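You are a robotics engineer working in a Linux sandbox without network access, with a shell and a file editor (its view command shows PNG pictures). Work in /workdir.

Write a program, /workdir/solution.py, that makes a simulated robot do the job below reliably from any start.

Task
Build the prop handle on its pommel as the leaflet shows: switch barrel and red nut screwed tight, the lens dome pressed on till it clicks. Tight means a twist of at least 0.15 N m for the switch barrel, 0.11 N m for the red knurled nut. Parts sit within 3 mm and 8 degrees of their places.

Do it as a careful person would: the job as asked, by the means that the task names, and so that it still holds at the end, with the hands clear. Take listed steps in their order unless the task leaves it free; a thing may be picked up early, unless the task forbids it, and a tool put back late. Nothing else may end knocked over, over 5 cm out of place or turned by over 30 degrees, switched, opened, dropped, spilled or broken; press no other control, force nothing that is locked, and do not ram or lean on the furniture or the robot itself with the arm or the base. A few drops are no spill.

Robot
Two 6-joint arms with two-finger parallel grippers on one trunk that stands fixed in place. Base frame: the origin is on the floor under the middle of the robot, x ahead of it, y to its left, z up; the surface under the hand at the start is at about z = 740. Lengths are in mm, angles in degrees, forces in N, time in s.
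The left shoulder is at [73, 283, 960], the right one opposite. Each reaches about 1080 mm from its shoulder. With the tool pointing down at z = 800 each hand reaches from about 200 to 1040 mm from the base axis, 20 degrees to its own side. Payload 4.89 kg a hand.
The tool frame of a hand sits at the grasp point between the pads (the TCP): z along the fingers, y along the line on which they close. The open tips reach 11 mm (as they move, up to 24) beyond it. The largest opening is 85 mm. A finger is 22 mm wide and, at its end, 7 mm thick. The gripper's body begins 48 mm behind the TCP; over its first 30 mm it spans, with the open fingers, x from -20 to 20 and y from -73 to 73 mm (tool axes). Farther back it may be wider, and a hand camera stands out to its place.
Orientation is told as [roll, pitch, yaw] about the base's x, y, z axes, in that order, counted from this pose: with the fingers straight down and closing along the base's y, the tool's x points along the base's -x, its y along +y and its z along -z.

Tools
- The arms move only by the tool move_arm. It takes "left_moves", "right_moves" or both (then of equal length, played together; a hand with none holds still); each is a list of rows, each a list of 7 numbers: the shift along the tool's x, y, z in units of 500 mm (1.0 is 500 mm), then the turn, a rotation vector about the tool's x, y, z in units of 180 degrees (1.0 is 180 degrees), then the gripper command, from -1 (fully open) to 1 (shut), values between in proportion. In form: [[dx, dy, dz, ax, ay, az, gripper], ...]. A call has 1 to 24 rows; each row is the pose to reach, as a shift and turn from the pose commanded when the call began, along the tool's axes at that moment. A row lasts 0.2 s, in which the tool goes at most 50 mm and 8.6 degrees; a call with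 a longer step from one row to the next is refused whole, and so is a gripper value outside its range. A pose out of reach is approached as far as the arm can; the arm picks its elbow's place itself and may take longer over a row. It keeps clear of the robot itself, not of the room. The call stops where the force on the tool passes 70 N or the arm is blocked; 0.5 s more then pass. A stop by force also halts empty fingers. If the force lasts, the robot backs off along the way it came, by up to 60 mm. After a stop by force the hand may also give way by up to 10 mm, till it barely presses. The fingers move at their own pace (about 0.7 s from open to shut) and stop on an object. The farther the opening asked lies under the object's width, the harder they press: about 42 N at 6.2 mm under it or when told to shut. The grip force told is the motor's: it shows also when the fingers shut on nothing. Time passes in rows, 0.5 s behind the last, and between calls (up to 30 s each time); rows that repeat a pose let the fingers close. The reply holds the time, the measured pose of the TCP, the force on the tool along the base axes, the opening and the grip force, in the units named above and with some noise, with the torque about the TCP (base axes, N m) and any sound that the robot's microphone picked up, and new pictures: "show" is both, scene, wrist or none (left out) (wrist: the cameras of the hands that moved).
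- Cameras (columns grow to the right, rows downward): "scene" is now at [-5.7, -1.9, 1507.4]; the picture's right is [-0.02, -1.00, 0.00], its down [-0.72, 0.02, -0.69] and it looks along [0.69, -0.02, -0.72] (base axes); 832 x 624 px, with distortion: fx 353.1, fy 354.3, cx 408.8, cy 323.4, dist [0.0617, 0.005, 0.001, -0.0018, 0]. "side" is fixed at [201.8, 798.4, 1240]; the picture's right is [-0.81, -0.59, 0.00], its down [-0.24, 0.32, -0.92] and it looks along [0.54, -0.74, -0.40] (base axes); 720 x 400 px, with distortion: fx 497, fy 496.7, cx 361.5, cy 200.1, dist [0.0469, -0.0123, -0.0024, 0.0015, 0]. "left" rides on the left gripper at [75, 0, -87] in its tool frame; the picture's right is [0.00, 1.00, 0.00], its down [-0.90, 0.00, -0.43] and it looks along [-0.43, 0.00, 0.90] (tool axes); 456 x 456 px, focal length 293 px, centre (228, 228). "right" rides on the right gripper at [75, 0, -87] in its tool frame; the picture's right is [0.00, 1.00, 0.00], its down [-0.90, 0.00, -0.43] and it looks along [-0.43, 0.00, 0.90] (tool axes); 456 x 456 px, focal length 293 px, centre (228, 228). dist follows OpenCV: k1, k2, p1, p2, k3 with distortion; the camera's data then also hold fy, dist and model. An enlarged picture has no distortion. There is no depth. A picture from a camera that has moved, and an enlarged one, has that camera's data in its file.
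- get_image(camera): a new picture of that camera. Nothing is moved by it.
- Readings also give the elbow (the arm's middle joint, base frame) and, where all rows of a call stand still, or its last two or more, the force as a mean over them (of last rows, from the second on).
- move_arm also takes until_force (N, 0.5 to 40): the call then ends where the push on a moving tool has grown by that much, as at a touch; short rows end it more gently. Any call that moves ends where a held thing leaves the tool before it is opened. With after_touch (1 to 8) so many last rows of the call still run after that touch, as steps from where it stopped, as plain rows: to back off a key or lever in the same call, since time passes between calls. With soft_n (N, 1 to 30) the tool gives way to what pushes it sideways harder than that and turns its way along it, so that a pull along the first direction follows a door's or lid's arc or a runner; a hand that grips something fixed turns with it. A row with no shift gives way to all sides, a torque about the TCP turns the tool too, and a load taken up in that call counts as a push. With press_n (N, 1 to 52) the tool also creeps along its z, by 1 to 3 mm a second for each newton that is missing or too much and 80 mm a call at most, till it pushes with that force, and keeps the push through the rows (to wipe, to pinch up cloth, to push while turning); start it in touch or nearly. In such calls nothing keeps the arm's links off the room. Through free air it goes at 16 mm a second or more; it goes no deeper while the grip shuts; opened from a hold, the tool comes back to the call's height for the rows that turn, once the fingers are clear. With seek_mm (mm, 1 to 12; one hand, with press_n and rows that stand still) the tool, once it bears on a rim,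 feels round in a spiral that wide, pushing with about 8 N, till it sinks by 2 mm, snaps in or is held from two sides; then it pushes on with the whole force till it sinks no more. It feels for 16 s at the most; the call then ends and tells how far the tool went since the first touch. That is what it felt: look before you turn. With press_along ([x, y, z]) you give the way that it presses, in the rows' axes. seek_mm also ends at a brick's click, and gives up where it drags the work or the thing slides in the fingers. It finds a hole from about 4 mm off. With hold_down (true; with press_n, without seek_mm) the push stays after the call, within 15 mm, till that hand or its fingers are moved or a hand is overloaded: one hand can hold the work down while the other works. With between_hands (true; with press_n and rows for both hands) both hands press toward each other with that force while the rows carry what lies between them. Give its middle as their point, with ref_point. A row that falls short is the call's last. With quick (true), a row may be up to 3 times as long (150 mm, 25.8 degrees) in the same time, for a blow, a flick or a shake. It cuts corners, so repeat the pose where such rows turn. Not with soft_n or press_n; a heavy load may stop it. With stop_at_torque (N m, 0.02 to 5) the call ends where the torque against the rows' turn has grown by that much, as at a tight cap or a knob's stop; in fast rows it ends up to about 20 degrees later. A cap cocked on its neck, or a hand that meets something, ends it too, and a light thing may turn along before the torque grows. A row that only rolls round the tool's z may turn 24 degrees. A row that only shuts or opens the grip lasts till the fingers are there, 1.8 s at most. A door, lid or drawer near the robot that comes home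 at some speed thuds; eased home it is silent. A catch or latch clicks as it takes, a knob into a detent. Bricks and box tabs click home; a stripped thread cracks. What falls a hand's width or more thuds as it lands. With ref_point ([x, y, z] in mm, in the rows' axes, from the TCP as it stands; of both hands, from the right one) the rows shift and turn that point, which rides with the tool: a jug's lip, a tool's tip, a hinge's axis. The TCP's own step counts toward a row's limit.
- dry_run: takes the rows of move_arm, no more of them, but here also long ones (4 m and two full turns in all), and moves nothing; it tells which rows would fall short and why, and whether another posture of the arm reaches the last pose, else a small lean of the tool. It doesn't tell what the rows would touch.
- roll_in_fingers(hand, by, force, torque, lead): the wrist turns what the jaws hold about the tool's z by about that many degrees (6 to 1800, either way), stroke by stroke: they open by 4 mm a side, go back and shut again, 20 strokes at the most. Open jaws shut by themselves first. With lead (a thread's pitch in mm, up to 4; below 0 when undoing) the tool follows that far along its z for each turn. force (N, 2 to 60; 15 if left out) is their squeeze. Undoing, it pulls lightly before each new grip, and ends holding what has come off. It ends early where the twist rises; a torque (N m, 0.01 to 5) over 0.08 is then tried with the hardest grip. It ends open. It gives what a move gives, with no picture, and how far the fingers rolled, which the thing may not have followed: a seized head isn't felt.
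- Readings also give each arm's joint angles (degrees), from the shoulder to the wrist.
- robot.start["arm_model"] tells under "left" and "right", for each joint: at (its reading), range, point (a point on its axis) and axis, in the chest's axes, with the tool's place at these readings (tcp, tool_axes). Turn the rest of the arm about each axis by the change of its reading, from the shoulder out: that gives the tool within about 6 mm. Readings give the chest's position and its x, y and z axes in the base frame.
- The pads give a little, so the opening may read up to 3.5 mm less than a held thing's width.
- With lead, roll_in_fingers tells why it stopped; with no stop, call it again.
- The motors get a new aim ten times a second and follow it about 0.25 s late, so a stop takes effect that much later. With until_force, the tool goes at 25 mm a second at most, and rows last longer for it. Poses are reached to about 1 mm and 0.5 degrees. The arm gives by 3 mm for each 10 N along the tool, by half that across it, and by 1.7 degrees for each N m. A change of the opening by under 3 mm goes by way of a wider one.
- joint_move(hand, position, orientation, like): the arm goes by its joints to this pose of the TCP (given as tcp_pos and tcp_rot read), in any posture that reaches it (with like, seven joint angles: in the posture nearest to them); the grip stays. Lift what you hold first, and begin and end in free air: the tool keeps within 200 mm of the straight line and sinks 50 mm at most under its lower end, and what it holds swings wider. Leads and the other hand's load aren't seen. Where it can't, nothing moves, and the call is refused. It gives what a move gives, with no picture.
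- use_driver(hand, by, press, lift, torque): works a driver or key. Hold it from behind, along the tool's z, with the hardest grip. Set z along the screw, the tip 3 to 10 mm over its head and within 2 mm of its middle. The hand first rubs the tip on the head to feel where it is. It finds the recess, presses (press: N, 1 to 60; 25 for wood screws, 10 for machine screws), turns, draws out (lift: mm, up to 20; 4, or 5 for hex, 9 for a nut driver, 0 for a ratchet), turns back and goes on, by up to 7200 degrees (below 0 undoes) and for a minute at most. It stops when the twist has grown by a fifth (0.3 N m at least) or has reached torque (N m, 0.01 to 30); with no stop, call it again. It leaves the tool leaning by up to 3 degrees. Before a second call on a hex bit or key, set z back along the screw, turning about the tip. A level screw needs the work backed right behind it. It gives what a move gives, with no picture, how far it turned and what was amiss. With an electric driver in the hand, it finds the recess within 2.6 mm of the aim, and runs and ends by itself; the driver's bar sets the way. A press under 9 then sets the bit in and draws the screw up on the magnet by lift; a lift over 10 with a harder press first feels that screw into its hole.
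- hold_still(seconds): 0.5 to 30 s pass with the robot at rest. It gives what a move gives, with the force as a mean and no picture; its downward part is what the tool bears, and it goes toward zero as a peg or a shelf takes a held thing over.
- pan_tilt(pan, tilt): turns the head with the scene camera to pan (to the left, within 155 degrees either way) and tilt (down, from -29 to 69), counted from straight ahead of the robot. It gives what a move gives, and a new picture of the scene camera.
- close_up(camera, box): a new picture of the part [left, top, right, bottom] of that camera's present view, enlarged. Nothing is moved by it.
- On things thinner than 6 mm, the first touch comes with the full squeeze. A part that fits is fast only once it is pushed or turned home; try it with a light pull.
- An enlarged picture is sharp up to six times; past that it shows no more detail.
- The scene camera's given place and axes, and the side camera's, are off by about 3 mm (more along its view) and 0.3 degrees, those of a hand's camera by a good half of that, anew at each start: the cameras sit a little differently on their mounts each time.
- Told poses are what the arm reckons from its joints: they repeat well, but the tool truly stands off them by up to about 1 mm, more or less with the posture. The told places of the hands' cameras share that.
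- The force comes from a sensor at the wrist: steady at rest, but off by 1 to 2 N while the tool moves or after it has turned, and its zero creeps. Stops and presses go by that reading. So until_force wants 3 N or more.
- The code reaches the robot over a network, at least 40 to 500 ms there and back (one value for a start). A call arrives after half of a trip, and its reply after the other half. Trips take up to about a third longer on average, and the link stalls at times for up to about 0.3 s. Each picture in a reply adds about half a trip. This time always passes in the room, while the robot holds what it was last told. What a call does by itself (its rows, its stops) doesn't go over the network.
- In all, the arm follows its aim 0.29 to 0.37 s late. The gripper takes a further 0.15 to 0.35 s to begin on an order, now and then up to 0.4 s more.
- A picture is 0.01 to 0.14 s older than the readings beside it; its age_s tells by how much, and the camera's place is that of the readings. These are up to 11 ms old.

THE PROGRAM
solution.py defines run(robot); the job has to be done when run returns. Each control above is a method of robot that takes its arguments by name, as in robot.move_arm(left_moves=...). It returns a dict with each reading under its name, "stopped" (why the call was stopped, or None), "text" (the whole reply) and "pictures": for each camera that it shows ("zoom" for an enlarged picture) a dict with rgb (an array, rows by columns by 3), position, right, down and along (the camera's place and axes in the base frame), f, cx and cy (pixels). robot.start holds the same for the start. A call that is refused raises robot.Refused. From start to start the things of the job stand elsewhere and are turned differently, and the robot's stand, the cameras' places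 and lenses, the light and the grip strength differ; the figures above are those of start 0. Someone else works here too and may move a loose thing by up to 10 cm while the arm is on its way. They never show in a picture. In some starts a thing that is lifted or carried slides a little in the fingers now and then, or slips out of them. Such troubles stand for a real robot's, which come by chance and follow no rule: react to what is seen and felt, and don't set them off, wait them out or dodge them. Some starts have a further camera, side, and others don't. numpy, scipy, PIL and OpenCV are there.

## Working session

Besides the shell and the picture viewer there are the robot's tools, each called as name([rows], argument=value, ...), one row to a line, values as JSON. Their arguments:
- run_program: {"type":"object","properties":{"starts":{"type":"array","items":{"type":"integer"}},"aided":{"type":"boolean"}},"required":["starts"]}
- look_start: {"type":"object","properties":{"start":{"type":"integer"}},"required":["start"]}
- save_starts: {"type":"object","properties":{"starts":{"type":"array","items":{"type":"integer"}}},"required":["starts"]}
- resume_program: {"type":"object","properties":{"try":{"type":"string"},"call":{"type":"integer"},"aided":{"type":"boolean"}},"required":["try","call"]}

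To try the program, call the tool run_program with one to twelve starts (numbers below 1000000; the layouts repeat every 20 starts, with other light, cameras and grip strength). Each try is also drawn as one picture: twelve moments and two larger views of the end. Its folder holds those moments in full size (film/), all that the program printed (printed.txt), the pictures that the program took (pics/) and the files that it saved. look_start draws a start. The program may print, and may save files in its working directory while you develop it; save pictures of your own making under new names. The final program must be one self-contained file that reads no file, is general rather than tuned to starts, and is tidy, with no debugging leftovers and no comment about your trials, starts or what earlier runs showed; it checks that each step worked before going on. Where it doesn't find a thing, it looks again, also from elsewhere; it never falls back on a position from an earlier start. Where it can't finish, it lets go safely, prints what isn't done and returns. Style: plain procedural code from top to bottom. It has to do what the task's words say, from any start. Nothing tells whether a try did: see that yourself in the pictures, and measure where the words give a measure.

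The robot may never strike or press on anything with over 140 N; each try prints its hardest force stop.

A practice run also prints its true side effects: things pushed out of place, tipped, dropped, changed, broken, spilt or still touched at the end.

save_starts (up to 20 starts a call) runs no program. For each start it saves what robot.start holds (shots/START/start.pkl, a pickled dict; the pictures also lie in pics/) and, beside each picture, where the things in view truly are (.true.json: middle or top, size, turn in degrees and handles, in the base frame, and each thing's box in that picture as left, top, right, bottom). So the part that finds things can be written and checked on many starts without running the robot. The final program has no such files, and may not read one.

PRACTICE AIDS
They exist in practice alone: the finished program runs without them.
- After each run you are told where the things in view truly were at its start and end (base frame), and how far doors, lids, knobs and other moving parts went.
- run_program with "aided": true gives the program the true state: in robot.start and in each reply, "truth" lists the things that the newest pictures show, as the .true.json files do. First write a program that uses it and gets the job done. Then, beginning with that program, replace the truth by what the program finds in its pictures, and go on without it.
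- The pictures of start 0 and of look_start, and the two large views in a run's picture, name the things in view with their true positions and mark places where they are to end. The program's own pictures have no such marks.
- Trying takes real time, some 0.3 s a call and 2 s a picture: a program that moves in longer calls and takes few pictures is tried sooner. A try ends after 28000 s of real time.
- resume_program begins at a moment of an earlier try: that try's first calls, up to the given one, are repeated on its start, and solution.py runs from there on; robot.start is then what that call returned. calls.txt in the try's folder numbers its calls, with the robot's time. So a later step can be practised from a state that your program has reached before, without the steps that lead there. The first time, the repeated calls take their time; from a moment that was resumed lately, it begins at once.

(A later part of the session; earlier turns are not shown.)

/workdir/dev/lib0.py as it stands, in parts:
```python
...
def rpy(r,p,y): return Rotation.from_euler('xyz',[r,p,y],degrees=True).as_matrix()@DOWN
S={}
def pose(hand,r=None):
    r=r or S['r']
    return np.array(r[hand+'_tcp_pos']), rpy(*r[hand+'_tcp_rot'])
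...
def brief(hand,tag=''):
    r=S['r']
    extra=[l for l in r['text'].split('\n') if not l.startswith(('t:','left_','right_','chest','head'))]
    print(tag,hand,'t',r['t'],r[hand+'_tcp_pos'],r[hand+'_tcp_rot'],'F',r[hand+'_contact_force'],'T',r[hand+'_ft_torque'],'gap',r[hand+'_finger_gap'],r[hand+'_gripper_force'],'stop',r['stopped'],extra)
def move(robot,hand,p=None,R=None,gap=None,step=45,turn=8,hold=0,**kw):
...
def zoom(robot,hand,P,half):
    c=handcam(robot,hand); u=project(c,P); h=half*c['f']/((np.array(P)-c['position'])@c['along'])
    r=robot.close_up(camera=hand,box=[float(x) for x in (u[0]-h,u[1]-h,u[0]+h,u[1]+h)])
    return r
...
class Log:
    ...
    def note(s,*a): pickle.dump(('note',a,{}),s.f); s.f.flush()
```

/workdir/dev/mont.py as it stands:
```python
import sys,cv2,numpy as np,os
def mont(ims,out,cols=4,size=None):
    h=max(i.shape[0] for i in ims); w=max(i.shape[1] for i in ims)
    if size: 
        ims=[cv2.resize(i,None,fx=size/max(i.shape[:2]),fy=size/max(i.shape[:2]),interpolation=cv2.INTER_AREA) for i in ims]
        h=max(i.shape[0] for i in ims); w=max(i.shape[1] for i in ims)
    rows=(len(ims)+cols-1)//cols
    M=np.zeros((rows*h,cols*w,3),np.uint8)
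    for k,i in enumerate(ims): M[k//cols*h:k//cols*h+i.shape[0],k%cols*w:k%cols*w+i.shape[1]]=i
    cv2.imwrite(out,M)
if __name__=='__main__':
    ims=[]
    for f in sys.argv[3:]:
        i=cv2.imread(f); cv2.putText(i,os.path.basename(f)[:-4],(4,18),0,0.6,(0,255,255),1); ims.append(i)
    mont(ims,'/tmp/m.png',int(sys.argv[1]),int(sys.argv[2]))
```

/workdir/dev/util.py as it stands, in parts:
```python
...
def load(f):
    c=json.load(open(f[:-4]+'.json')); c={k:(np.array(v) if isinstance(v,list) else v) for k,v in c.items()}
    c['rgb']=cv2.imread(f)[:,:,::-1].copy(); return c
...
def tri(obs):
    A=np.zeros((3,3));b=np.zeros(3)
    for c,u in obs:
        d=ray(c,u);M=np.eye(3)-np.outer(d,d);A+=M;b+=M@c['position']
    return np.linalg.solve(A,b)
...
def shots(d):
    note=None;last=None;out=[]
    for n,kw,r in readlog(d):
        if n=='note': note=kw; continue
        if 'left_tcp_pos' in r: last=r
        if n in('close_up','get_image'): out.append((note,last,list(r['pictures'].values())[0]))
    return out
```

View /tmp/m.png

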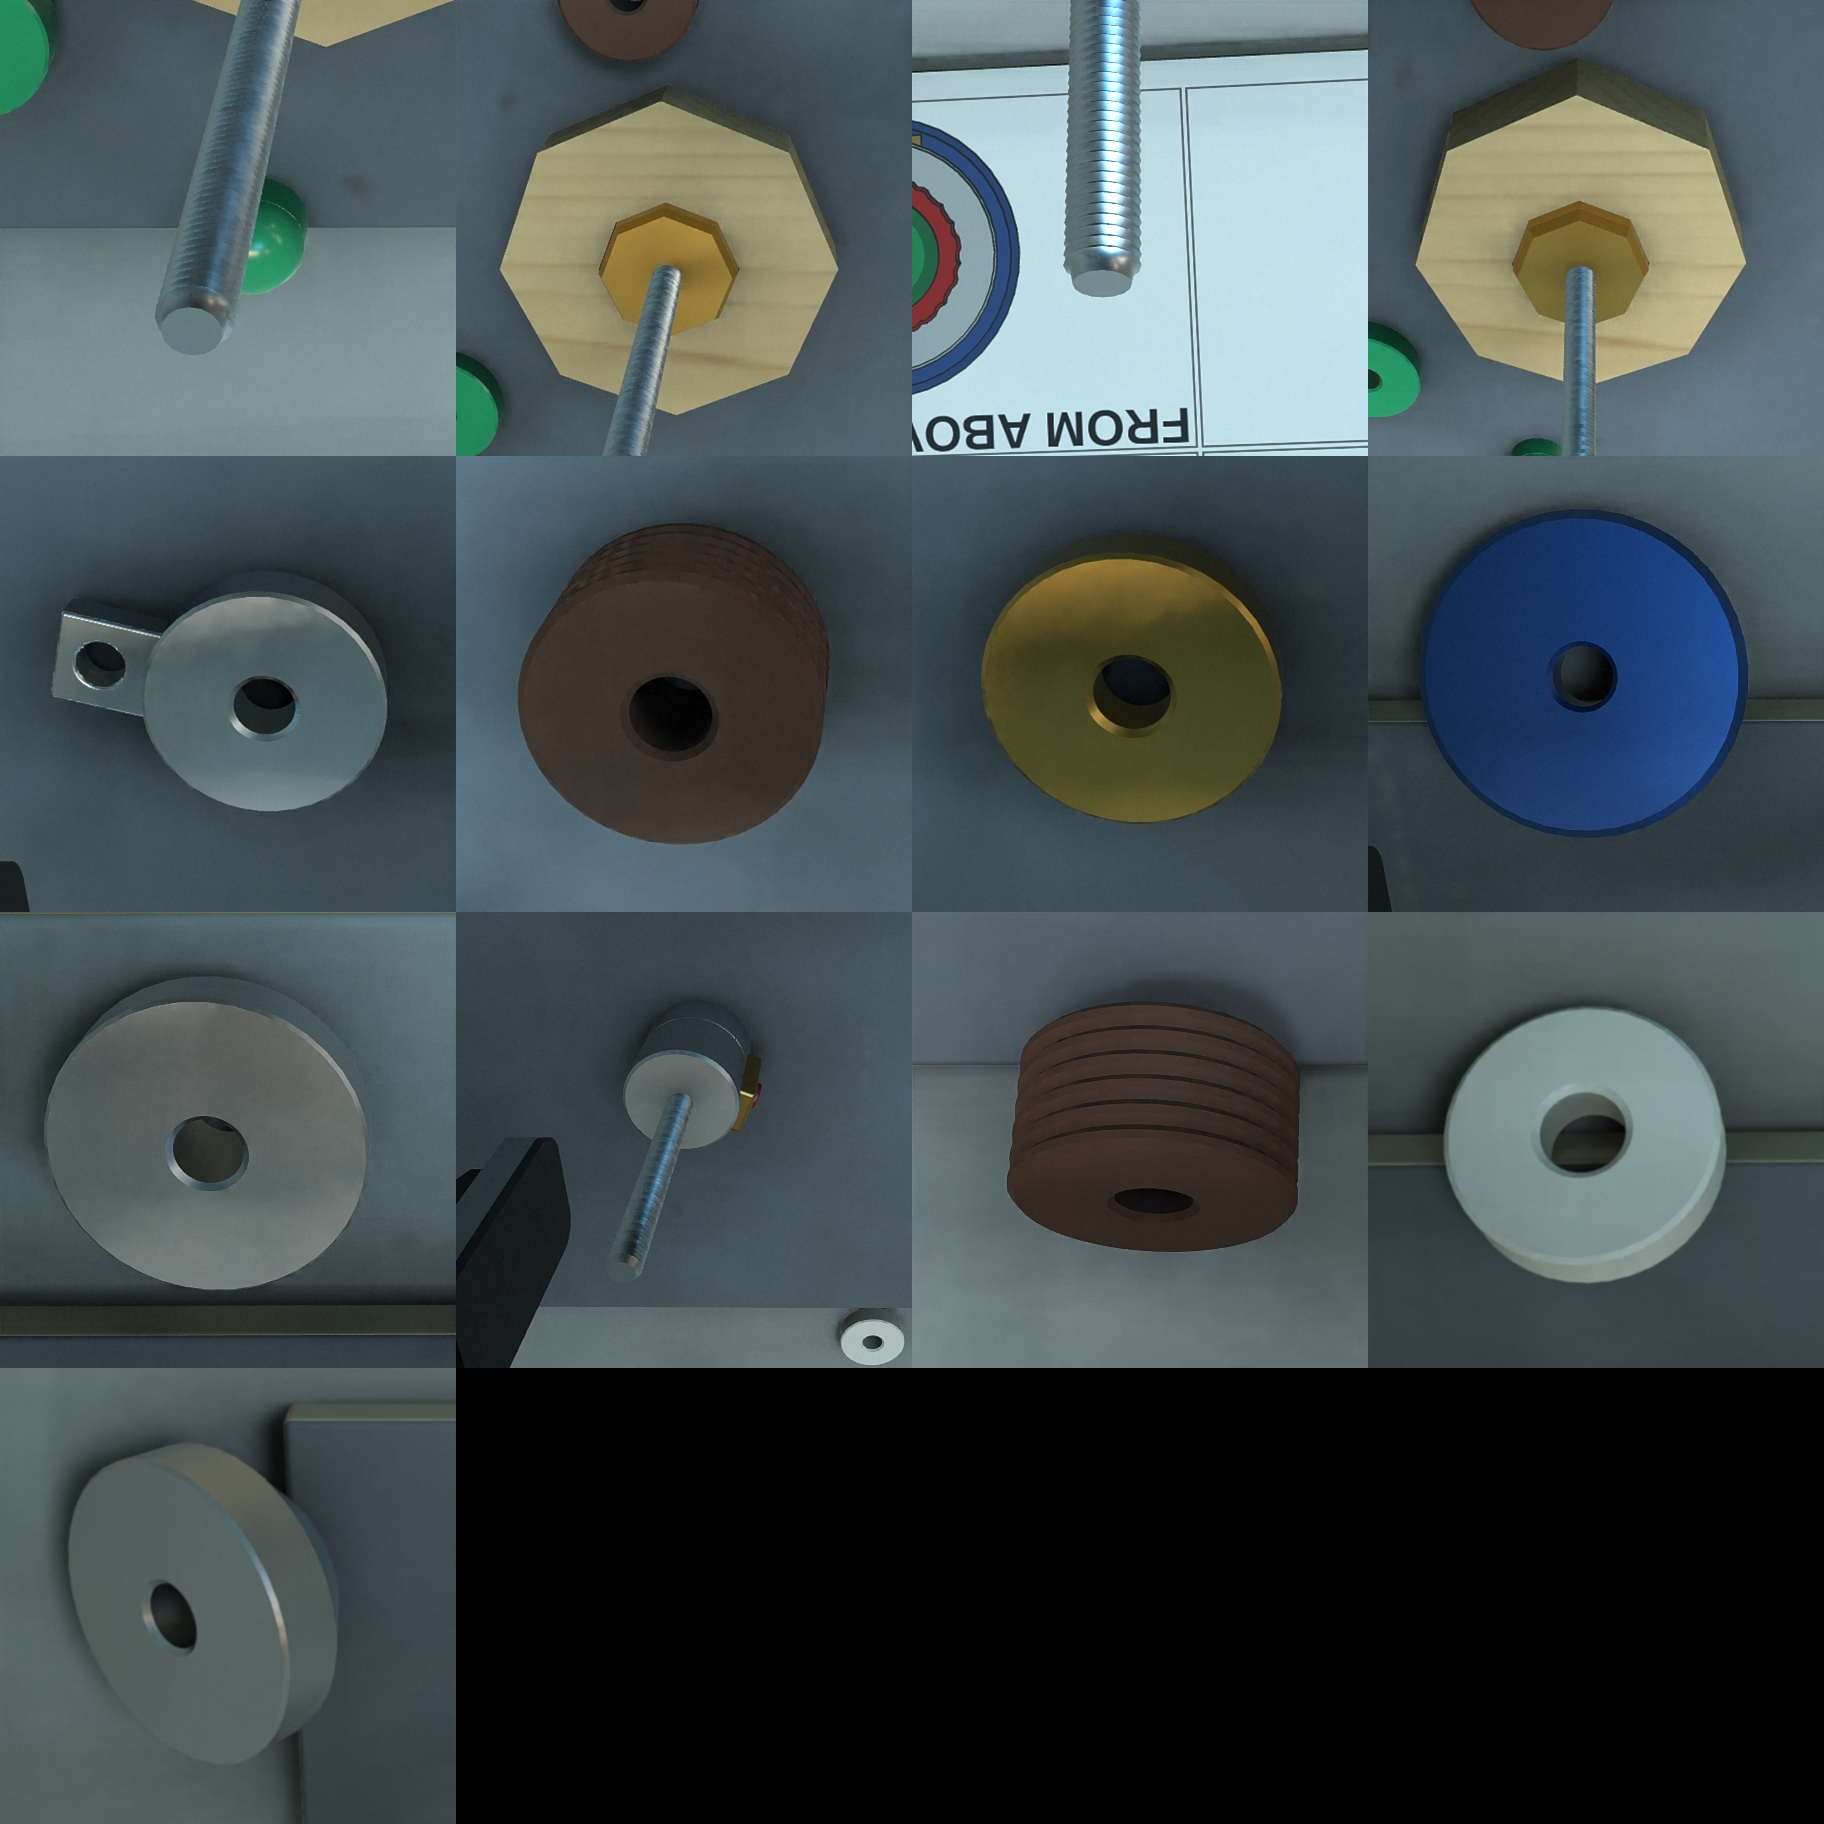

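```bash
cd /workdir && cat > dev/v1.py <<'EOF'
import cv2
import numpy as np
from scipy.spatial.transform import Rotation
cv2.setNumThreads(1)
rng = np.random.default_rng(0)
X,Y,Z=np.eye(3)
def unit(v):
    v=np.asarray(v,float); return v/np.maximum(np.linalg.norm(v,axis=-1,keepdims=True),1e-12)
def turn(v): return Rotation.from_rotvec(np.radians(v)).as_matrix()
def frame(p=(0,0,0),R=np.eye(3)):
    T=np.eye(4); T[:3,:3]=R; T[:3,3]=p; return T
inv=np.linalg.inv
def apply(T,P): return np.asarray(P,float)@T[:3,:3].T+T[:3,3]
def make_view(rgb,camera,f,centre):
    tone=cv2.GaussianBlur(np.sqrt(rgb.astype(np.float32)+8),(0,0),0.9)
    grey=tone.mean(2,keepdims=True)
    tone=grey+1.5*(tone-grey)
    gx,gy=cv2.Sobel(tone,-1,1,0),cv2.Sobel(tone,-1,0,1)
    noise=np.median(np.sqrt((gx**2+gy**2).sum(2))[::3,::3])+0.05
    return dict(rgb=rgb,camera=camera,f=f,centre=np.array(centre)-0.5,gx=gx/noise,gy=gy/noise,noise=noise)
def project(view,P):
    q=apply(inv(view['camera']),P)
    return view['centre']+view['f']*q[...,:2]/np.maximum(q[...,2:],1)
def sample(image,uv):
    uv=np.asarray(uv,np.float32)
    return cv2.remap(image,uv[...,0],uv[...,1],cv2.INTER_LINEAR)
def arc(r,h,lo=-np.pi,hi=np.pi,step=1.2,centre=(0,0)):
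    n=int(round(r*(hi-lo)/step)); a=lo+(np.arange(n)+.5)*(hi-lo)/max(n,1)
    return np.stack([centre[0]+r*np.cos(a),centre[1]+r*np.sin(a),h+0*a,-np.sin(a),np.cos(a),0*a],1)
def line(a,b,step=1.2):
    a,b=np.array(a,float),np.array(b,float); n=int(round(np.linalg.norm(b-a)/step))
    s=(np.arange(n)[:,None]+.5)/max(n,1)
    return np.hstack([a+s*(b-a),unit(b-a)+0*s])
def lathe_edges(profile,eye,step=1.2):
    r,h=np.array(profile,float).T
    nr,nh=np.diff(h),-np.diff(r); az=np.arctan2(eye[1],eye[0])
    half=np.arccos(np.clip((nr*r[:-1]-nh*(eye[2]-h[:-1]))/np.maximum(nr*np.hypot(*eye[:2]),1e-9),-1,1))
    bend=np.abs(np.diff(np.arctan2(nh,nr)))
    out=[]
    for k in range(1,len(r)-1):
        lo,hi=sorted(half[k-1:k+1])
        spans=[(-hi,hi)] if bend[k-1]>0.4 else [(lo,hi),(-hi,-lo)]
        out+=[arc(r[k],h[k],az+a,az+b,step) for a,b in spans]
    for k in np.flatnonzero((half>0)&(half<np.pi)):
        for a in (az-half[k],az+half[k]):
            out.append(line(*[(r[j]*np.cos(a),r[j]*np.sin(a),h[j]) for j in (k,k+1)],step))
    return out
def edge_table(view,P,D,reach):
    uv=project(view,P); t=unit(project(view,P+.1*D)-uv); n=t[:,::-1]*[1,-1]
    s=np.arange(-reach-1,reach+2.)
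    at=uv[:,None]+s[:,None]*n[:,None]
    gx,gy=[sum(sample(view[g],at+k*t[:,None]) for k in(-2,0,2))/3 for g in('gx','gy')]
    across=np.linalg.norm(gx*n[:,None,:1]+gy*n[:,None,1:],axis=2)
    along=np.linalg.norm(gx*t[:,None,:1]+gy*t[:,None,1:],axis=2)[:,1:-1]
    a,b,c=across[:,:-2],across[:,1:-1],across[:,2:]
    peak=(b>a)&(b>=c)&(b>1.5)&(along<.5*b)
    offset=s[1:-1]+.5*(a-c)/np.minimum(a-2*b+c,-1e-6)
    strength=np.where(peak,b*b/(b*b+9),0)
    index=np.arange(b.shape[1])
    before=np.maximum.accumulate(np.where(peak,index,-9999),1)
    after=np.minimum.accumulate(np.where(peak,index,9999)[:,::-1],1)[:,::-1]
    near=np.clip(np.where(index-before<after-index,before,after),0,index[-1])
    return uv,n,np.take_along_axis(np.where(peak,offset,0),near,1),np.take_along_axis(strength,near,1)
def nudged(T,d):
    return frame(T[:3,3]+d[:3],turn(d[3:])@T[:3,:3])
def fit(edges,views,guess,spread,rounds=3,tries=40,hidden=None):
    basis=np.diag(spread) if np.ndim(spread)==1 else spread
    state=np.zeros(len(basis)); score=0
    for k in range(rounds):
        width=0.45**k if k<rounds-1 else 0.1**(rounds>1)
        T=nudged(guess,state@basis); seen=[]
        for view in views:
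            eye=view['camera'][:3,3]
            E=edges(apply(inv(T),eye)); P,D=apply(T,E[:,:3]),E[:,3:]@T[:3,:3].T
            uv=project(view,P); ok=((uv>2)&(uv<np.array(view['rgb'].shape[1::-1])-3)).all(1)
            if hidden: ok&=~hidden(view,P)
            P,D,uv=P[ok],D[ok],uv[ok]
            moves=basis[:,None,:3]+np.cross(np.radians(basis[:,None,3:]),P-T[:3,3])
            if len(P)>5: seen.append((view,P,D,(project(view,P+.001*moves)-uv)*1000))
        if not seen: return T,0.
        size=width*np.sqrt(np.mean(np.concatenate([(s[3]**2).sum((0,2)) for s in seen]))/2)
        reach=int(np.clip(3*size+4,6,110))
        J,offset,strength=[],[],[]
        for view,P,D,flow in seen:
            uv,n,o,s=edge_table(view,P,D,reach)
            J.append((flow*n).sum(2).T); offset.append(o); strength.append(s)
        J,offset,strength=map(np.concatenate,(J,offset,strength))
        rows=np.arange(len(J)); JJ=(J[:,:,None]*J[:,None]).reshape(len(J),-1)
        def match(steps,sigma):
            d=steps@J.T; col=np.clip(np.rint(d).astype(int)+reach,0,2*reach)
            miss=offset[rows,col]-d
            return miss,strength[rows,col]*np.exp(-.5*(miss/sigma)**2)
        steps=rng.normal(size=(tries,len(basis)))*width; steps[0]=0
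        first=np.geomspace(1.5,max(1.5,.6*size),tries)[:,None]
        for i in range(14):
            sigma=first**max(0,1-i/10)
            miss,w=match(steps,sigma)
            prior=sigma**2*len(J)/100
            A=(w@JJ).reshape(tries,len(basis),-1)+prior[...,None]*np.eye(len(basis))
            steps+=np.linalg.solve(A,((w*miss)@J-prior*(state+steps))[...,None])[...,0]
        scores=match(steps,1.)[1].mean(1)
        best=np.argmax(scores-.005*((state+steps)**2).sum(1))
        state+=steps[best]; score=scores[best]
    return nudged(guess,state@basis),score
def draw(view,edges,T,im=None,col=(0,0,255)):
    if im is None: im=np.ascontiguousarray((255*(view['rgb'][:,:,::-1]/255.)**.7).astype(np.uint8))
    E=edges(apply(inv(T),view['camera'][:3,3]))
    for u in project(view,apply(T,E[:,:3])):
        if abs(u).max()<5000: cv2.circle(im,(int(round(u[0]*16)),int(round(u[1]*16))),14,col,-1,cv2.LINE_AA,4)
    return im
def told(c):
    R=np.array([c['right'],c['down'],c['along']]).T; U,_,V=np.linalg.svd(R)
    return frame(c['position'],U@V)
EOF
cat > dev/calib.py <<'EOF'
import sys,time; sys.path.insert(0,'/workdir/dev')
from util import *
from v1 import *
import lib0
np.set_printoptions(precision=2,suppress=True,linewidth=200)
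def ringm(r,H,c,cz,rh,rb,hz):
    prof=[(0,-H/2),(r-c,-H/2),(r,-H/2+cz),(r,H/2-cz),(r-c,H/2),(0,H/2)] if c>0 else [(0,-H/2),(r,-H/2),(r,H/2),(0,H/2)]
    return lambda eye: np.vstack(lathe_edges(prof,eye)+[arc(rh,H/2,step=.7),arc(rb,H/2-hz,step=.7)])
def domem(r,H,h0):
    a=np.linspace(0,np.pi/2,10)
    prof=[(0,-H/2),(r,-H/2)]+list(zip(r*np.cos(a),h0-H/2+(H-h0)*np.sin(a)))
    return lambda eye: np.vstack(lathe_edges(prof,eye,.6)+[arc(r,h0-H/2,np.arctan2(eye[1],eye[0])-1.3,np.arctan2(eye[1],eye[0])+1.3,.6)])
def emitm(r,H,c,cz,rh,rb,hz,hr,r0):
    prof=[(0,-H/2),(r0,-H/2),(r,H/2-hr),(r,H/2-cz),(r-c,H/2),(0,H/2)]
    return lambda eye: np.vstack(lathe_edges(prof,eye)+[arc(rh,H/2,step=.7),arc(rb,H/2-hz,step=.7)])
M={'belt collar':(ringm,[17.75,10,.8,.8,5.3,4.5,.8]),'leather grip ring':(ringm,[16.5,18,0,0,5.3,4.5,.8]),'brass spacer':(ringm,[17.5,8,.8,.8,5.3,4.5,.8]),
'blue guard':(ringm,[25,8,1.4,1.4,5.3,4.5,.8]),'green light ring':(ringm,[17,9,.8,.8,5.3,4.5,.8]),'finned neck':(ringm,[17,14,0,0,5.3,4.5,.8]),'white ring':(ringm,[14.5,8,.7,.7,5.3,4.5,.8]),
'flared emitter':(emitm,[21,18,.7,.7,5.3,4.5,.8,8,14]),'red knurled nut':(ringm,[14,12,.8,.8,4.8,4.2,.8]),'green lens dome':(domem,[10.5,17,6.5])}
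if __name__=='__main__':
  data={}
  for d in ('005_start1','005_start10','005_start13'):
    sh=[s for s in shots(d) if s[0][0]=='part']
    for a,b in zip(sh[::2],sh[1::2]):
        t=a[0][2]
        if t['name'] not in M: continue
        f,par=M[t['name']]; res=[]
        for mode in (0,1):
            vs=[]
            for n,r,c in(a,b):
                C=told(c)
                if mode: p,R=lib0.pose(n[1],r); C[:3,3]=p+C[:3,:3]@[0,-30.03,-111.27]
                vs.append(make_view(c['rgb'],C,c['f'],(c['cx'],c['cy'])))
            t0=time.time()
            T,s=fit(f(*par),vs,frame(t['centre']),[3,3,3]+[3+t['tilt']*.7]*2+[0],rounds=5)
            res+=[T[:3,3]-t['centre'],round(np.degrees(np.arccos(T[2,2])),1),round(s,3)]
            if not mode: data.setdefault(t['name'],[]).append((vs,T))
        print(d,t['name'],t['tilt'],*res,round(time.time()-t0,2),vs[0]['noise'])
  pickle.dump(data,open('/tmp/cal.pkl','wb'))
  mont([draw(v[0][0][0],M[n][0](*M[n][1]),v[0][1]) for n,v in data.items()],'/tmp/m.png',4)
EOF
python3 dev/calib.py
```

```text
005_start1 belt collar 0 [-6.01 -2.38  1.28] 1.5 0.446 [-5.13 -1.9   1.05] 1.7 0.425 0.12 0.77933663
005_start1 leather grip ring 0 [-0.73  1.51  0.37] 0.6 0.376 [0.4  2.09 0.73] 0.8 0.409 0.11 0.76702255
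005_start1 brass spacer 0 [-0.95  1.87  1.06] 0.3 0.574 [0.1  2.49 0.52] 0.7 0.554 0.1 0.6898846
005_start1 green light ring 0 [-0.9  -0.84  2.06] 0.5 0.628 [-0.63 -1.52  2.25] 0.7 0.499 0.1 0.37149084
005_start1 white ring 0 [-0.49 -0.81  0.55] 0.5 0.771 [ 0.49 -1.02 -0.01] 0.6 0.742 0.11 0.3344384
005_start1 flared emitter 0 [-1.13 -0.97  1.04] 0.2 0.476 [ 0.4  -0.79 -0.11] 0.5 0.605 0.11 0.36297157
005_start1 red knurled nut 0 [-0.85 -0.07  1.11] 2.6 0.333 [-0.7  -0.76  1.43] 2.0 0.319 0.1 0.4324921
005_start10 belt collar 0 [-5.89  3.12 -0.6 ] 1.0 0.481 [-5.84  3.52 -1.94] 1.9 0.523 0.13 0.38876605
005_start10 leather grip ring 41 [ 1.16  1.83 -2.28] 8.2 0.181 [ 1.27  1.95 -1.66] 19.7 0.192 0.14 0.40441072
005_start10 brass spacer 0 [ 1.78  0.79 -1.96] 0.7 0.599 [ 1.14  0.73 -2.25] 0.8 0.661 0.14 0.45425916
005_start10 green light ring 0 [-1.07 -1.46  3.49] 0.5 0.444 [-1.34 -1.15  2.88] 0.9 0.44 0.14 0.34840024
005_start10 white ring 45 [ 0.13 -1.14  1.85] 45.0 0.539 [ 0.13 -0.73  1.12] 45.6 0.648 0.15 0.31938455
005_start10 flared emitter 38 [ 0.1  -1.4   1.65] 37.6 0.499 [-0.16 -1.22  0.82] 37.4 0.494 0.2 0.32202843
005_start10 red knurled nut 0 [ 0.13 -1.15  1.7 ] 3.3 0.33 [-1.   -0.96  2.23] 2.1 0.319 0.14 0.36208192
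005_start10 green lens dome 0 [ 0.29 -1.26  2.06] 1.8 0.515 [-0.56 -0.69  2.52] 2.7 0.607 0.11 0.34548494
005_start13 belt collar 0 [0.28 6.52 1.85] 1.5 0.496 [1.19 6.1  1.63] 1.9 0.486 0.13 0.46841273
005_start13 leather grip ring 0 [-1.73  0.52  1.98] 0.5 0.482 [-1.    0.04  1.64] 2.7 0.462 0.08 0.4633066
005_start13 brass spacer 0 [-1.19  0.34  1.47] 0.7 0.533 [-0.91 -0.24  1.76] 0.4 0.588 0.1 0.49700075
005_start13 brass spacer 0 [-1.55 -0.76 -0.17] 1.1 0.492 [-1.69 -1.52 -0.38] 0.2 0.606 0.1 0.48924425
005_start13 blue guard 20 [-0.92 -0.63 -0.4 ] 19.1 0.647 [-1.01 -1.5  -0.73] 19.2 0.854 0.13 0.5221979
005_start13 white ring 0 [-1.33 -0.11 -0.7 ] 0.9 0.547 [-1.25 -0.94 -1.71] 1.1 0.574 0.16 0.41546255
005_start13 flared emitter 0 [-1.57 -0.84 -0.12] 0.4 0.584 [-1.81 -1.31 -0.07] 0.7 0.452 0.19 0.50050646
```

View /tmp/m.png

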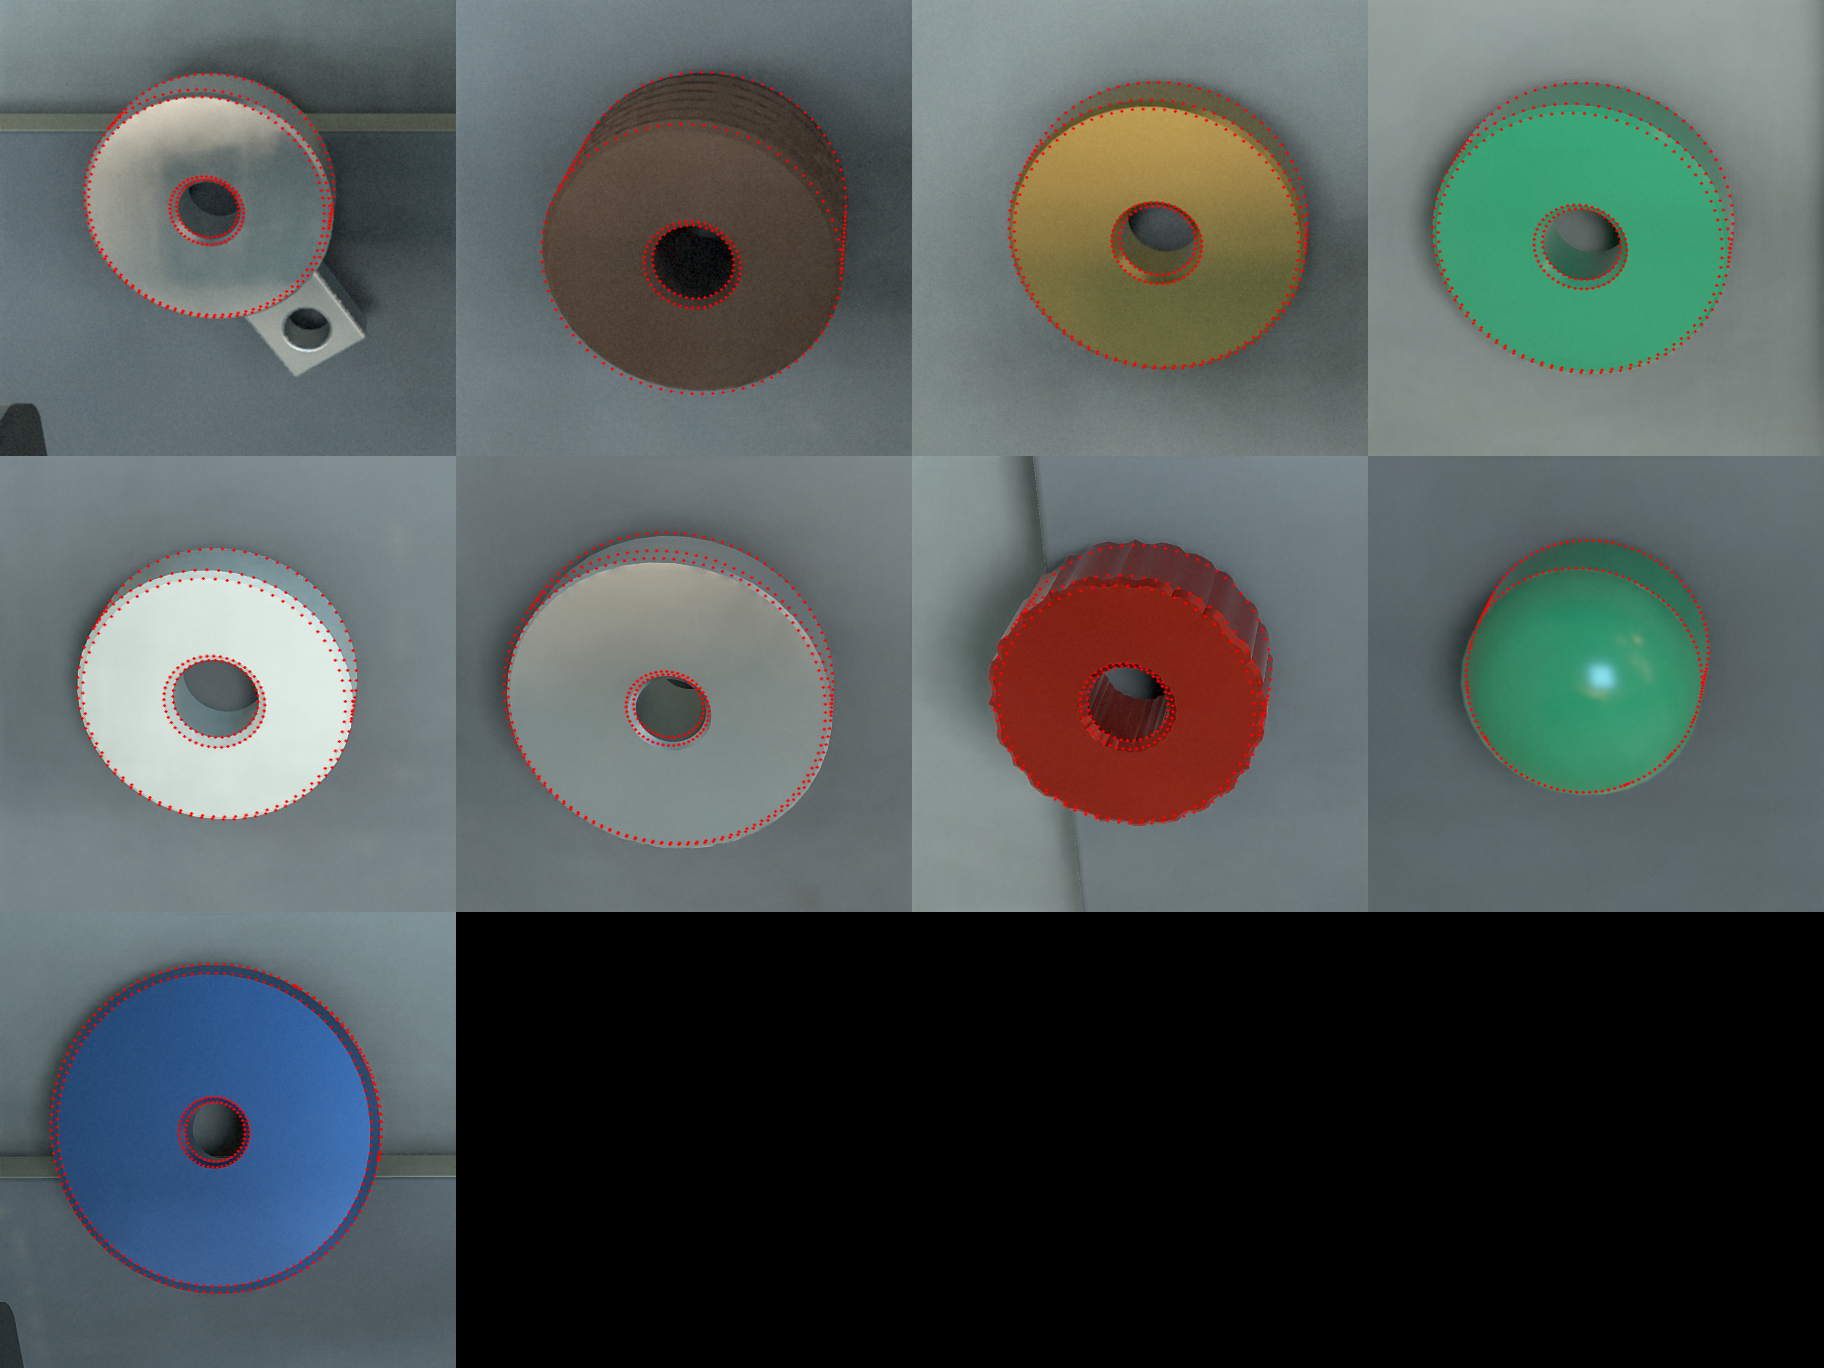

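```bash
cd /workdir && cat > dev/calib2.py <<'EOF'
from calib import *
data=pickle.load(open('/tmp/cal.pkl','rb'))
def leath(r,H,c,cz,rh,rb,hz):
    prof=[(0,-H/2),(r-c,-H/2),(r,-H/2+cz),(r,H/2-cz),(r-c,H/2),(0,H/2)]
    return lambda eye: np.vstack(lathe_edges(prof,eye)+[arc(rh,H/2,step=.7),arc(rb,H/2-hz,step=.7)])
M['leather grip ring']=(leath,[16.5,18,.6,1.2,5.3,4.5,.8])
for n,v in data.items():
    f,par=M[n]; par=np.array(par,float)
    inst=[[w,T] for vs,T in v for w in vs]
    def total(par,keep=False,wide=1):
        tot=[]
        for it in inst:
            T,s=fit(f(*par),[it[0]],it[1],np.array([1,1,1,2,2,0])*wide,rounds=1 if wide==1 else 3,tries=4 if wide==1 else 40); tot.append(s)
            if keep: it[1]=T
        return np.mean(tot)
    for st in (.3,.2,.1,.05):
        total(par,True,1.5); best=total(par,True)
        for k in range(1,len(par)):
            if par[k]==0: continue
            for sg in(1,-1):
                while True:
                    q=par.copy(); q[k]+=sg*st
                    if q[k]<=0.01: break
                    s=total(q)
                    if s>best+.001: best=s; par=q; total(par,True)
                    else: break
    print(n,par,round(best,3),[np.round(a[1][:3,3]-b[1][:3,3],2) for a,b in zip(inst[::2],inst[1::2])],flush=True)
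EOF
cd dev && time python3 calib2.py; cd ..
cat > dev/e4.py <<'EOF'
def run(robot):
    robot=Log(robot)
    S['r']=robot.start; h='right'; P=np.array([706,-124,755.])
    move(robot,h,[706,-124,950],rpy(0,0,0))
    for d in [(0,20,55),(0,-5,55),(0,-4,55),(0,-3.5,55)]:
        move(robot,h,P+d,rpy(0,0,0)); brief(h,str(d))
        for i in range(3):
            robot.note('p',h); zoom(robot,h,P,25)
        for i in range(2):
            S['r']=robot.hold_still(seconds=.5); brief(h)
            robot.note('p',h); zoom(robot,h,P,25)
    move(robot,h,[706,-124,900],rpy(0,0,0))
    for gap in (85,70,55,40,25,10,0):
        move(robot,h,gap=gap); brief(h,gap); robot.note('gap',gap); robot.close_up(camera=h,box=[78,156,378,456])
    for gap in (70,50,35,20,8):
        move(robot,h,[680,80,900 if gap==70 else 785],rpy(0,0,0),gap=gap)
        move(robot,h,[680,80,780],rpy(0,0,0),gap=gap)
        move(robot,h,[680,80,760],rpy(0,0,0),step=1,until_force=4); brief(h,gap)
    move(robot,h,[680,80,900])
EOF
cat dev/lib0.py dev/e4.py > solution.py
```

```text
belt collar [17.75 10.2   0.55  0.85  5.3   4.5   0.9 ] 0.787 [array([0.34, 0.83, 0.22]), array([ 0.24,  0.91, -0.17]), array([0.3 , 0.41, 0.48])]
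leather grip ring [16.5  18.2   0.8   1.2   5.3   4.45  0.9 ] 0.527 [array([-0.23,  0.53,  0.06]), array([-0.04,  0.21, -0.25]), array([0.55, 0.25, 0.45])]
brass spacer [17.5   8.35  0.55  0.8   5.35  4.6   0.95] 0.815 [array([-0.33, -0.11,  0.38]), array([-0.32, -0.1 , -0.16]), array([ 0.23, -0.  ,  0.21]), array([-0.43, -0.  , -0.09])]
green light ring [17.    9.15  0.55  0.8   5.3   4.5   0.9 ] 0.811 [array([ 0.28,  0.25, -0.3 ]), array([0.71, 0.61, 0.12])]
white ring [14.5   8.05  0.6   0.7   5.35  4.5   0.85] 0.839 [array([-0.04,  0.12,  0.11]), array([ 0.12, -0.11,  0.12]), array([-0.03,  0.39, -0.15])]
flared emitter [21.   17.4   0.5   0.6   5.35  4.5   0.9   9.1  14.  ] 0.802 [array([ 0.52, -0.02,  0.13]), array([ 0.3 ,  0.03, -0.1 ]), array([-0.3 , -0.01,  0.5 ])]
red knurled nut [14.   11.5   0.3   1.1   5.    4.25  0.9 ] 0.572 [array([0.43, 1.49, 0.14]), array([-0.16,  1.41,  1.15])]
green lens dome [10.5  16.95  6.8 ] 0.674 [array([0.03, 0.32, 0.21])]
blue guard [25.    8.    1.5   1.65  5.35  4.55  0.8 ] 0.936 [array([ 0.29, -0.29,  0.05])]
real	0m25.980s
user	0m25.290s
sys	0m1.675s
```

run_program(starts=[0], aided=true)

```text
start 0: the program ran to its end; ended at 57 s after 64 calls; force stops 0; side effects: none; picture: runs/006_start0/film.png
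truly, at the start (base frame, mm): belt collar middle [596.0, 353.0, 752.0], turned 157.0 degrees; leather grip ring middle [753.0, 337.0, 760.0], turned -173.0 degrees; brass spacer middle [737.0, 406.0, 744.0], turned -115.0 degrees; leather grip ring middle [650.0, 279.0, 760.0], turned -19.0 degrees; brass spacer middle [581.0, -76.0, 744.0], turned 135.0 degrees; leather grip ring middle [858.0, 320.0, 760.0], turned -61.0 degrees; brass spacer middle [742.0, 158.0, 755.0], turned -19.0 degrees; leather grip ring middle [574.0, 110.0, 749.0], turned 132.0 degrees; blue guard middle [1041.0, -242.0, 744.0], turned 141.0 degrees; green light ring middle [892.0, -94.0, 754.0], turned -80.0 degrees; finned neck middle [707.0, -21.0, 758.0], turned 75.0 degrees; white ring middle [706.0, -124.0, 755.0], turned -89.0 degrees; flared emitter middle [823.0, -274.0, 760.0], turned -107.0 degrees; switch barrel middle [642.0, -217.0, 806.0], turned 34.0 degrees; red knurled nut middle [639.0, -332.0, 757.0], turned 45.0 degrees; green lens dome middle [849.0, -155.0, 759.0], turned -7.0 degrees
truly, at the end (base frame, mm): belt collar middle [596.0, 353.0, 752.0], turned 157.0 degrees; leather grip ring middle [753.0, 337.0, 760.0], turned -173.0 degrees; brass spacer middle [737.0, 406.0, 744.0], turned -115.0 degrees; leather grip ring middle [650.0, 279.0, 760.0], turned -19.0 degrees; brass spacer middle [581.0, -76.0, 744.0], turned 135.0 degrees; leather grip ring middle [858.0, 320.0, 760.0], turned -61.0 degrees; brass spacer middle [742.0, 158.0, 755.0], turned -19.0 degrees; leather grip ring middle [574.0, 110.0, 749.0], turned 132.0 degrees; blue guard middle [1041.0, -242.0, 744.0], turned 141.0 degrees; green light ring middle [892.0, -94.0, 754.0], turned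 -80.0 degrees; finned neck middle [707.0, -21.0, 758.0], turned 75.0 degrees; white ring middle [706.0, -124.0, 755.0], turned -89.0 degrees; flared emitter middle [823.0, -274.0, 760.0], turned -107.0 degrees; switch barrel middle [642.0, -217.0, 806.0], turned 34.0 degrees; red knurled nut middle [639.0, -332.0, 757.0], turned 45.0 degrees; green lens dome middle [849.0, -155.0, 759.0], turned -7.0 degrees
, -0.1] F [0.2, 0.0, 1.3] T [-0.05, 0.04, 0.0] gap 70.4 0.1 stop stopped in row 17 (right hand): the force on the tool changed by as much as was asked; the commanded pose now lies on the row's line, as far along as the tool got ["right joints allow a turn about the tool's z of: [140.0, -200.0]", "stopped in row 17 (right hand): the force on the tool changed by as much as was asked; the commanded pose now lies on the row's line, as far along as the tool got"]
50 right t 41.1 [680.2, 79.6, 772.1] [0.0, 0.1, -0.1] F [-0.8, -0.2, 0.5] T [0.0, -0.09, -0.01] gap 50.4 0.3 stop stopped in row 12 (right hand): the force on the tool changed by as much as was asked; the commanded pose now lies on the row's line, as far along as the tool got ["right joints allow a turn about the tool's z of: [140.0, -200.0]", "stopped in row 12 (right hand): the force on the tool changed by as much as was asked; the commanded pose now lies on the row's line, as far along as the tool got"]
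35 right t 46.0 [680.0, 79.9, 774.0] [0.0, 0.1, -0.1] F [-0.2, -0.5, 1.1] T [0.08, -0.03, 0.01] gap 35.2 0.7 stop stopped in row 10 (right hand): the force on the tool changed by as much as was asked; the commanded pose now lies on the row's line, as far along as the tool got ["right joints allow a turn about the tool's z of: [140.0, -200.0]", "stopped in row 10 (right hand): the force on the tool changed by as much as was asked; the commanded pose now lies on the row's line, as far along as the tool got"]
20 right t 50.8 [680.0, 80.1, 775.3] [0.0, 0.1, -0.1] F [0.6, 0.6, 0.3] T [-0.04, 0.05, 0.0] gap 20.4 0.0 stop stopped in row 9 (right hand): the force on the tool changed by as much as was asked; the commanded pose now lies on the row's line, as far along as the tool got ["right joints allow a turn about the tool's z of: [140.0, -200.0]", "stopped in row 9 (right hand): the force on the tool changed by as much as was asked; the commanded pose now lies on the row's line, as far along as the tool got"]
8 right t 55.2 [680.0, 80.3, 775.4] [0.0, 0.1, -0.1] F [1.0, -0.9, 1.2] T [0.13, 0.16, 0.02] gap 8.8 0.0 stop stopped in row 7 (right hand): the force on the tool changed by as much as was asked; the commanded pose now lies on the row's line, as far along as the tool got ["right joints allow a turn about the tool's z of: [140.0, -200.0]", "stopped in row 7 (right hand): the force on the tool changed by as much as was asked; the commanded pose now lies on the row's line, as far along as the tool got"]
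```

```bash
cd /workdir && cut -c1-125 runs/006_start0/printed.txt; cat > /tmp/h.py <<'EOF'
import sys; sys.path.insert(0,'/workdir/dev')
from calib import *
m=ringm(14.5,8,.6,.7,5.35,4.5,.85)
ims=[]
for n,r,c in shots('006_start0'):
    if n[0]=='p':
        v=make_view(c['rgb'],told(c),c['f'],(c['cx'],c['cy']))
        T,s=fit(m,[v],frame([706,-124,755]),[3,3,3,3,3,0],rounds=4)
        print(c['position'],c['along']*100,T[:3,3],np.degrees(T[:2,2]),round(s,2),c['age_s'])
    else: ims.append((255*(c['rgb'][:,:,::-1]/255.)**.6).astype(np.uint8))
mont([ims[0],ims[3],ims[5],ims[6]],'/tmp/m.png',4)
EOF
python3 /tmp/h.py
```

```text
(0, 20, 55) right t 3.2 [706.1, -104.1, 810.4] [-0.1, -0.1, 0.0] F [0.2, 1.0, -0.3] T [-0.15, 0.03, 0.0] gap 85.2 0.1 stop No
 right t 4.8 [705.9, -104.3, 810.4] [-0.1, -0.2, 0.0] F [0.1, 0.7, -0.3] T [-0.1, 0.02, 0.0] gap 85.2 0.0 stop None []
 right t 6.0 [705.9, -104.3, 810.4] [-0.1, -0.2, 0.0] F [0.1, 0.6, -0.7] T [-0.07, 0.0, 0.0] gap 85.2 0.0 stop None []
(0, -5, 55) right t 7.1 [705.8, -128.3, 809.9] [0.0, -0.2, 0.0] F [0.5, 0.4, -0.4] T [-0.07, 0.08, 0.0] gap 85.2 0.2 stop Non
 right t 8.6 [705.9, -128.5, 809.7] [-0.1, -0.1, 0.0] F [0.4, 0.3, 0.4] T [-0.04, 0.07, 0.0] gap 85.2 0.0 stop None []
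 right t 9.9 [705.9, -128.5, 809.8] [-0.1, -0.1, 0.0] F [0.3, 0.4, -0.1] T [-0.05, 0.05, 0.0] gap 85.2 0.0 stop None []
(0, -4, 55) right t 11.0 [706.8, -127.4, 809.9] [-0.1, -0.1, 0.0] F [0.2, 1.0, -0.3] T [-0.15, 0.03, 0.0] gap 85.2 0.0 stop N
 right t 12.5 [706.9, -127.4, 810.0] [-0.1, -0.2, 0.0] F [0.5, 0.8, -0.8] T [-0.12, 0.08, 0.0] gap 85.2 0.0 stop None []
 right t 13.7 [706.9, -127.4, 810.0] [-0.1, -0.1, 0.0] F [0.3, 0.8, -0.7] T [-0.11, 0.04, 0.0] gap 85.2 0.0 stop None []
(0, -3.5, 55) right t 14.8 [705.9, -127.9, 810.0] [0.4, 0.2, 0.0] F [-0.2, 0.4, -0.2] T [-0.06, -0.01, 0.0] gap 85.2 0.0 stop
 right t 16.3 [705.9, -128.0, 810.0] [0.4, 0.2, 0.0] F [0.8, 0.6, -0.1] T [-0.08, 0.11, 0.0] gap 85.2 0.0 stop None []
 right t 17.5 [706.0, -128.0, 810.0] [0.4, 0.2, 0.0] F [1.0, 1.0, -0.5] T [-0.13, 0.15, 0.0] gap 85.2 0.1 stop None []
85 right t 19.9 [705.6, -124.3, 900.1] [-0.1, 0.1, 0.0] F [0.4, 0.3, -0.8] T [-0.03, 0.06, -0.01] gap 85.2 0.1 stop None ["ri
70 right t 21.3 [705.6, -124.3, 900.2] [-0.1, 0.1, 0.0] F [0.3, 0.2, -1.0] T [-0.02, 0.03, 0.0] gap 70.4 0.1 stop None ["righ
55 right t 22.8 [705.6, -124.3, 900.2] [-0.1, 0.1, 0.0] F [0.1, 0.4, -0.8] T [-0.05, 0.02, 0.0] gap 55.2 0.0 stop None ["righ
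40 right t 24.2 [705.6, -124.3, 900.2] [-0.1, 0.1, 0.0] F [0.4, 0.4, -0.8] T [-0.05, 0.05, 0.01] gap 40.0 0.1 stop None ["rig
25 right t 25.7 [705.6, -124.3, 900.2] [-0.1, 0.1, 0.0] F [0.8, 0.4, -0.2] T [-0.05, 0.1, 0.01] gap 25.2 0.2 stop None ["righ
10 right t 27.1 [705.6, -124.3, 900.2] [-0.1, 0.1, 0.0] F [0.2, 0.0, -0.7] T [0.0, 0.02, 0.01] gap 10.0 0.1 stop None ["right
0 right t 28.6 [705.6, -124.3, 900.2] [-0.1, 0.1, 0.0] F [0.0, 0.5, -0.3] T [-0.07, -0.01, 0.02] gap 0.0 31.1 stop None ["rig
70 right t 35.6 [679.9, 79.9, 767.4] [0.0, 0.1, -0.1] F [0.2, 0.0, 1.3] T [-0.05, 0.04, 0.0] gap 70.4 0.1 stop stopped in row
50 right t 41.1 [680.2, 79.6, 772.1] [0.0, 0.1, -0.1] F [-0.8, -0.2, 0.5] T [0.0, -0.09, -0.01] gap 50.4 0.3 stop stopped in 
35 right t 46.0 [680.0, 79.9, 774.0] [0.0, 0.1, -0.1] F [-0.2, -0.5, 1.1] T [0.08, -0.03, 0.01] gap 35.2 0.7 stop stopped in 
20 right t 50.8 [680.0, 80.1, 775.3] [0.0, 0.1, -0.1] F [0.6, 0.6, 0.3] T [-0.04, 0.05, 0.0] gap 20.4 0.0 stop stopped in row
8 right t 55.2 [680.0, 80.3, 775.4] [0.0, 0.1, -0.1] F [1.0, -0.9, 1.2] T [0.13, 0.16, 0.02] gap 8.8 0.0 stop stopped in row 
[ 631.4 -104.5  897.6] [ 43.25  -0.09 -90.16] [ 706.1  -124.41  755.1 ] [ 0.26 -0.1 ] 0.84 0.047
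[ 631.2 -104.5  897.8] [ 43.3   -0.06 -90.14] [ 706.11 -124.31  755.15] [ 0.25 -0.12] 0.84 0.031
[ 631.3 -104.6  897.8] [ 43.29  -0.05 -90.14] [ 706.15 -124.37  755.23] [ 0.24 -0.1 ] 0.85 0.038
[ 631.2 -104.6  897.8] [ 43.27  -0.06 -90.15] [ 706.13 -124.34  755.18] [ 0.26 -0.12] 0.85 0.026
[ 631.2 -104.6  897.8] [ 43.27  -0.06 -90.15] [ 706.13 -124.35  755.18] [ 0.25 -0.12] 0.84 0.047
[ 631.1 -129.3  897.4] [ 43.3    0.07 -90.13] [ 706.07 -124.34  755.09] [ 0.17 -0.15] 0.85 0.035
[ 631.  -129.2  897.5] [ 43.29  -0.   -90.14] [ 706.   -124.32  755.15] [ 0.19 -0.16] 0.85 0.019
[ 631.1 -129.3  897.4] [ 43.29  -0.02 -90.14] [ 706.05 -124.32  755.08] [ 0.16 -0.13] 0.86 0.026
[ 631.1 -129.   897.4] [ 43.27  -0.04 -90.15] [ 706.07 -124.31  755.15] [ 0.19 -0.16] 0.85 0.037
[ 631.1 -129.   897.4] [ 43.28  -0.04 -90.15] [ 706.07 -124.31  755.12] [ 0.2  -0.15] 0.85 0.039
[ 632.1 -127.9  897.2] [ 43.25  -0.05 -90.16] [ 706.04 -124.21  755.05] [ 0.21 -0.14] 0.85 0.026
[ 632.1 -127.9  897.2] [ 43.26  -0.04 -90.15] [ 706.09 -124.17  754.99] [ 0.18 -0.14] 0.85 0.033
[ 632.1 -127.9  897.2] [ 43.27  -0.04 -90.15] [ 706.07 -124.19  755.  ] [ 0.18 -0.14] 0.85 0.05
[ 632.1 -127.9  897.3] [ 43.28  -0.04 -90.15] [ 706.06 -124.17  755.03] [ 0.21 -0.13] 0.85 0.019
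[ 632.1 -128.   897.3] [ 43.27  -0.04 -90.15] [ 706.05 -124.26  755.03] [ 0.2  -0.15] 0.85 0.03
[ 631.8 -129.8  898.3] [ 42.69   0.67 -90.42] [ 706.1  -124.62  755.27] [ 0.18 -0.13] 0.85 0.05
[ 631.8 -129.7  898.3] [ 42.71   0.65 -90.42] [ 706.09 -124.47  755.24] [ 0.19 -0.1 ] 0.86 0.034
[ 631.8 -129.7  898.4] [ 42.72   0.65 -90.41] [ 706.11 -124.54  755.31] [ 0.19 -0.12] 0.86 0.042
[ 631.8 -129.5  898.3] [ 42.7    0.64 -90.42] [ 706.12 -124.46  755.34] [ 0.2  -0.12] 0.85 0.043
[ 631.8 -129.5  898.3] [ 42.7    0.64 -90.42] [ 706.12 -124.45  755.3 ] [ 0.2  -0.13] 0.84 0.044
```

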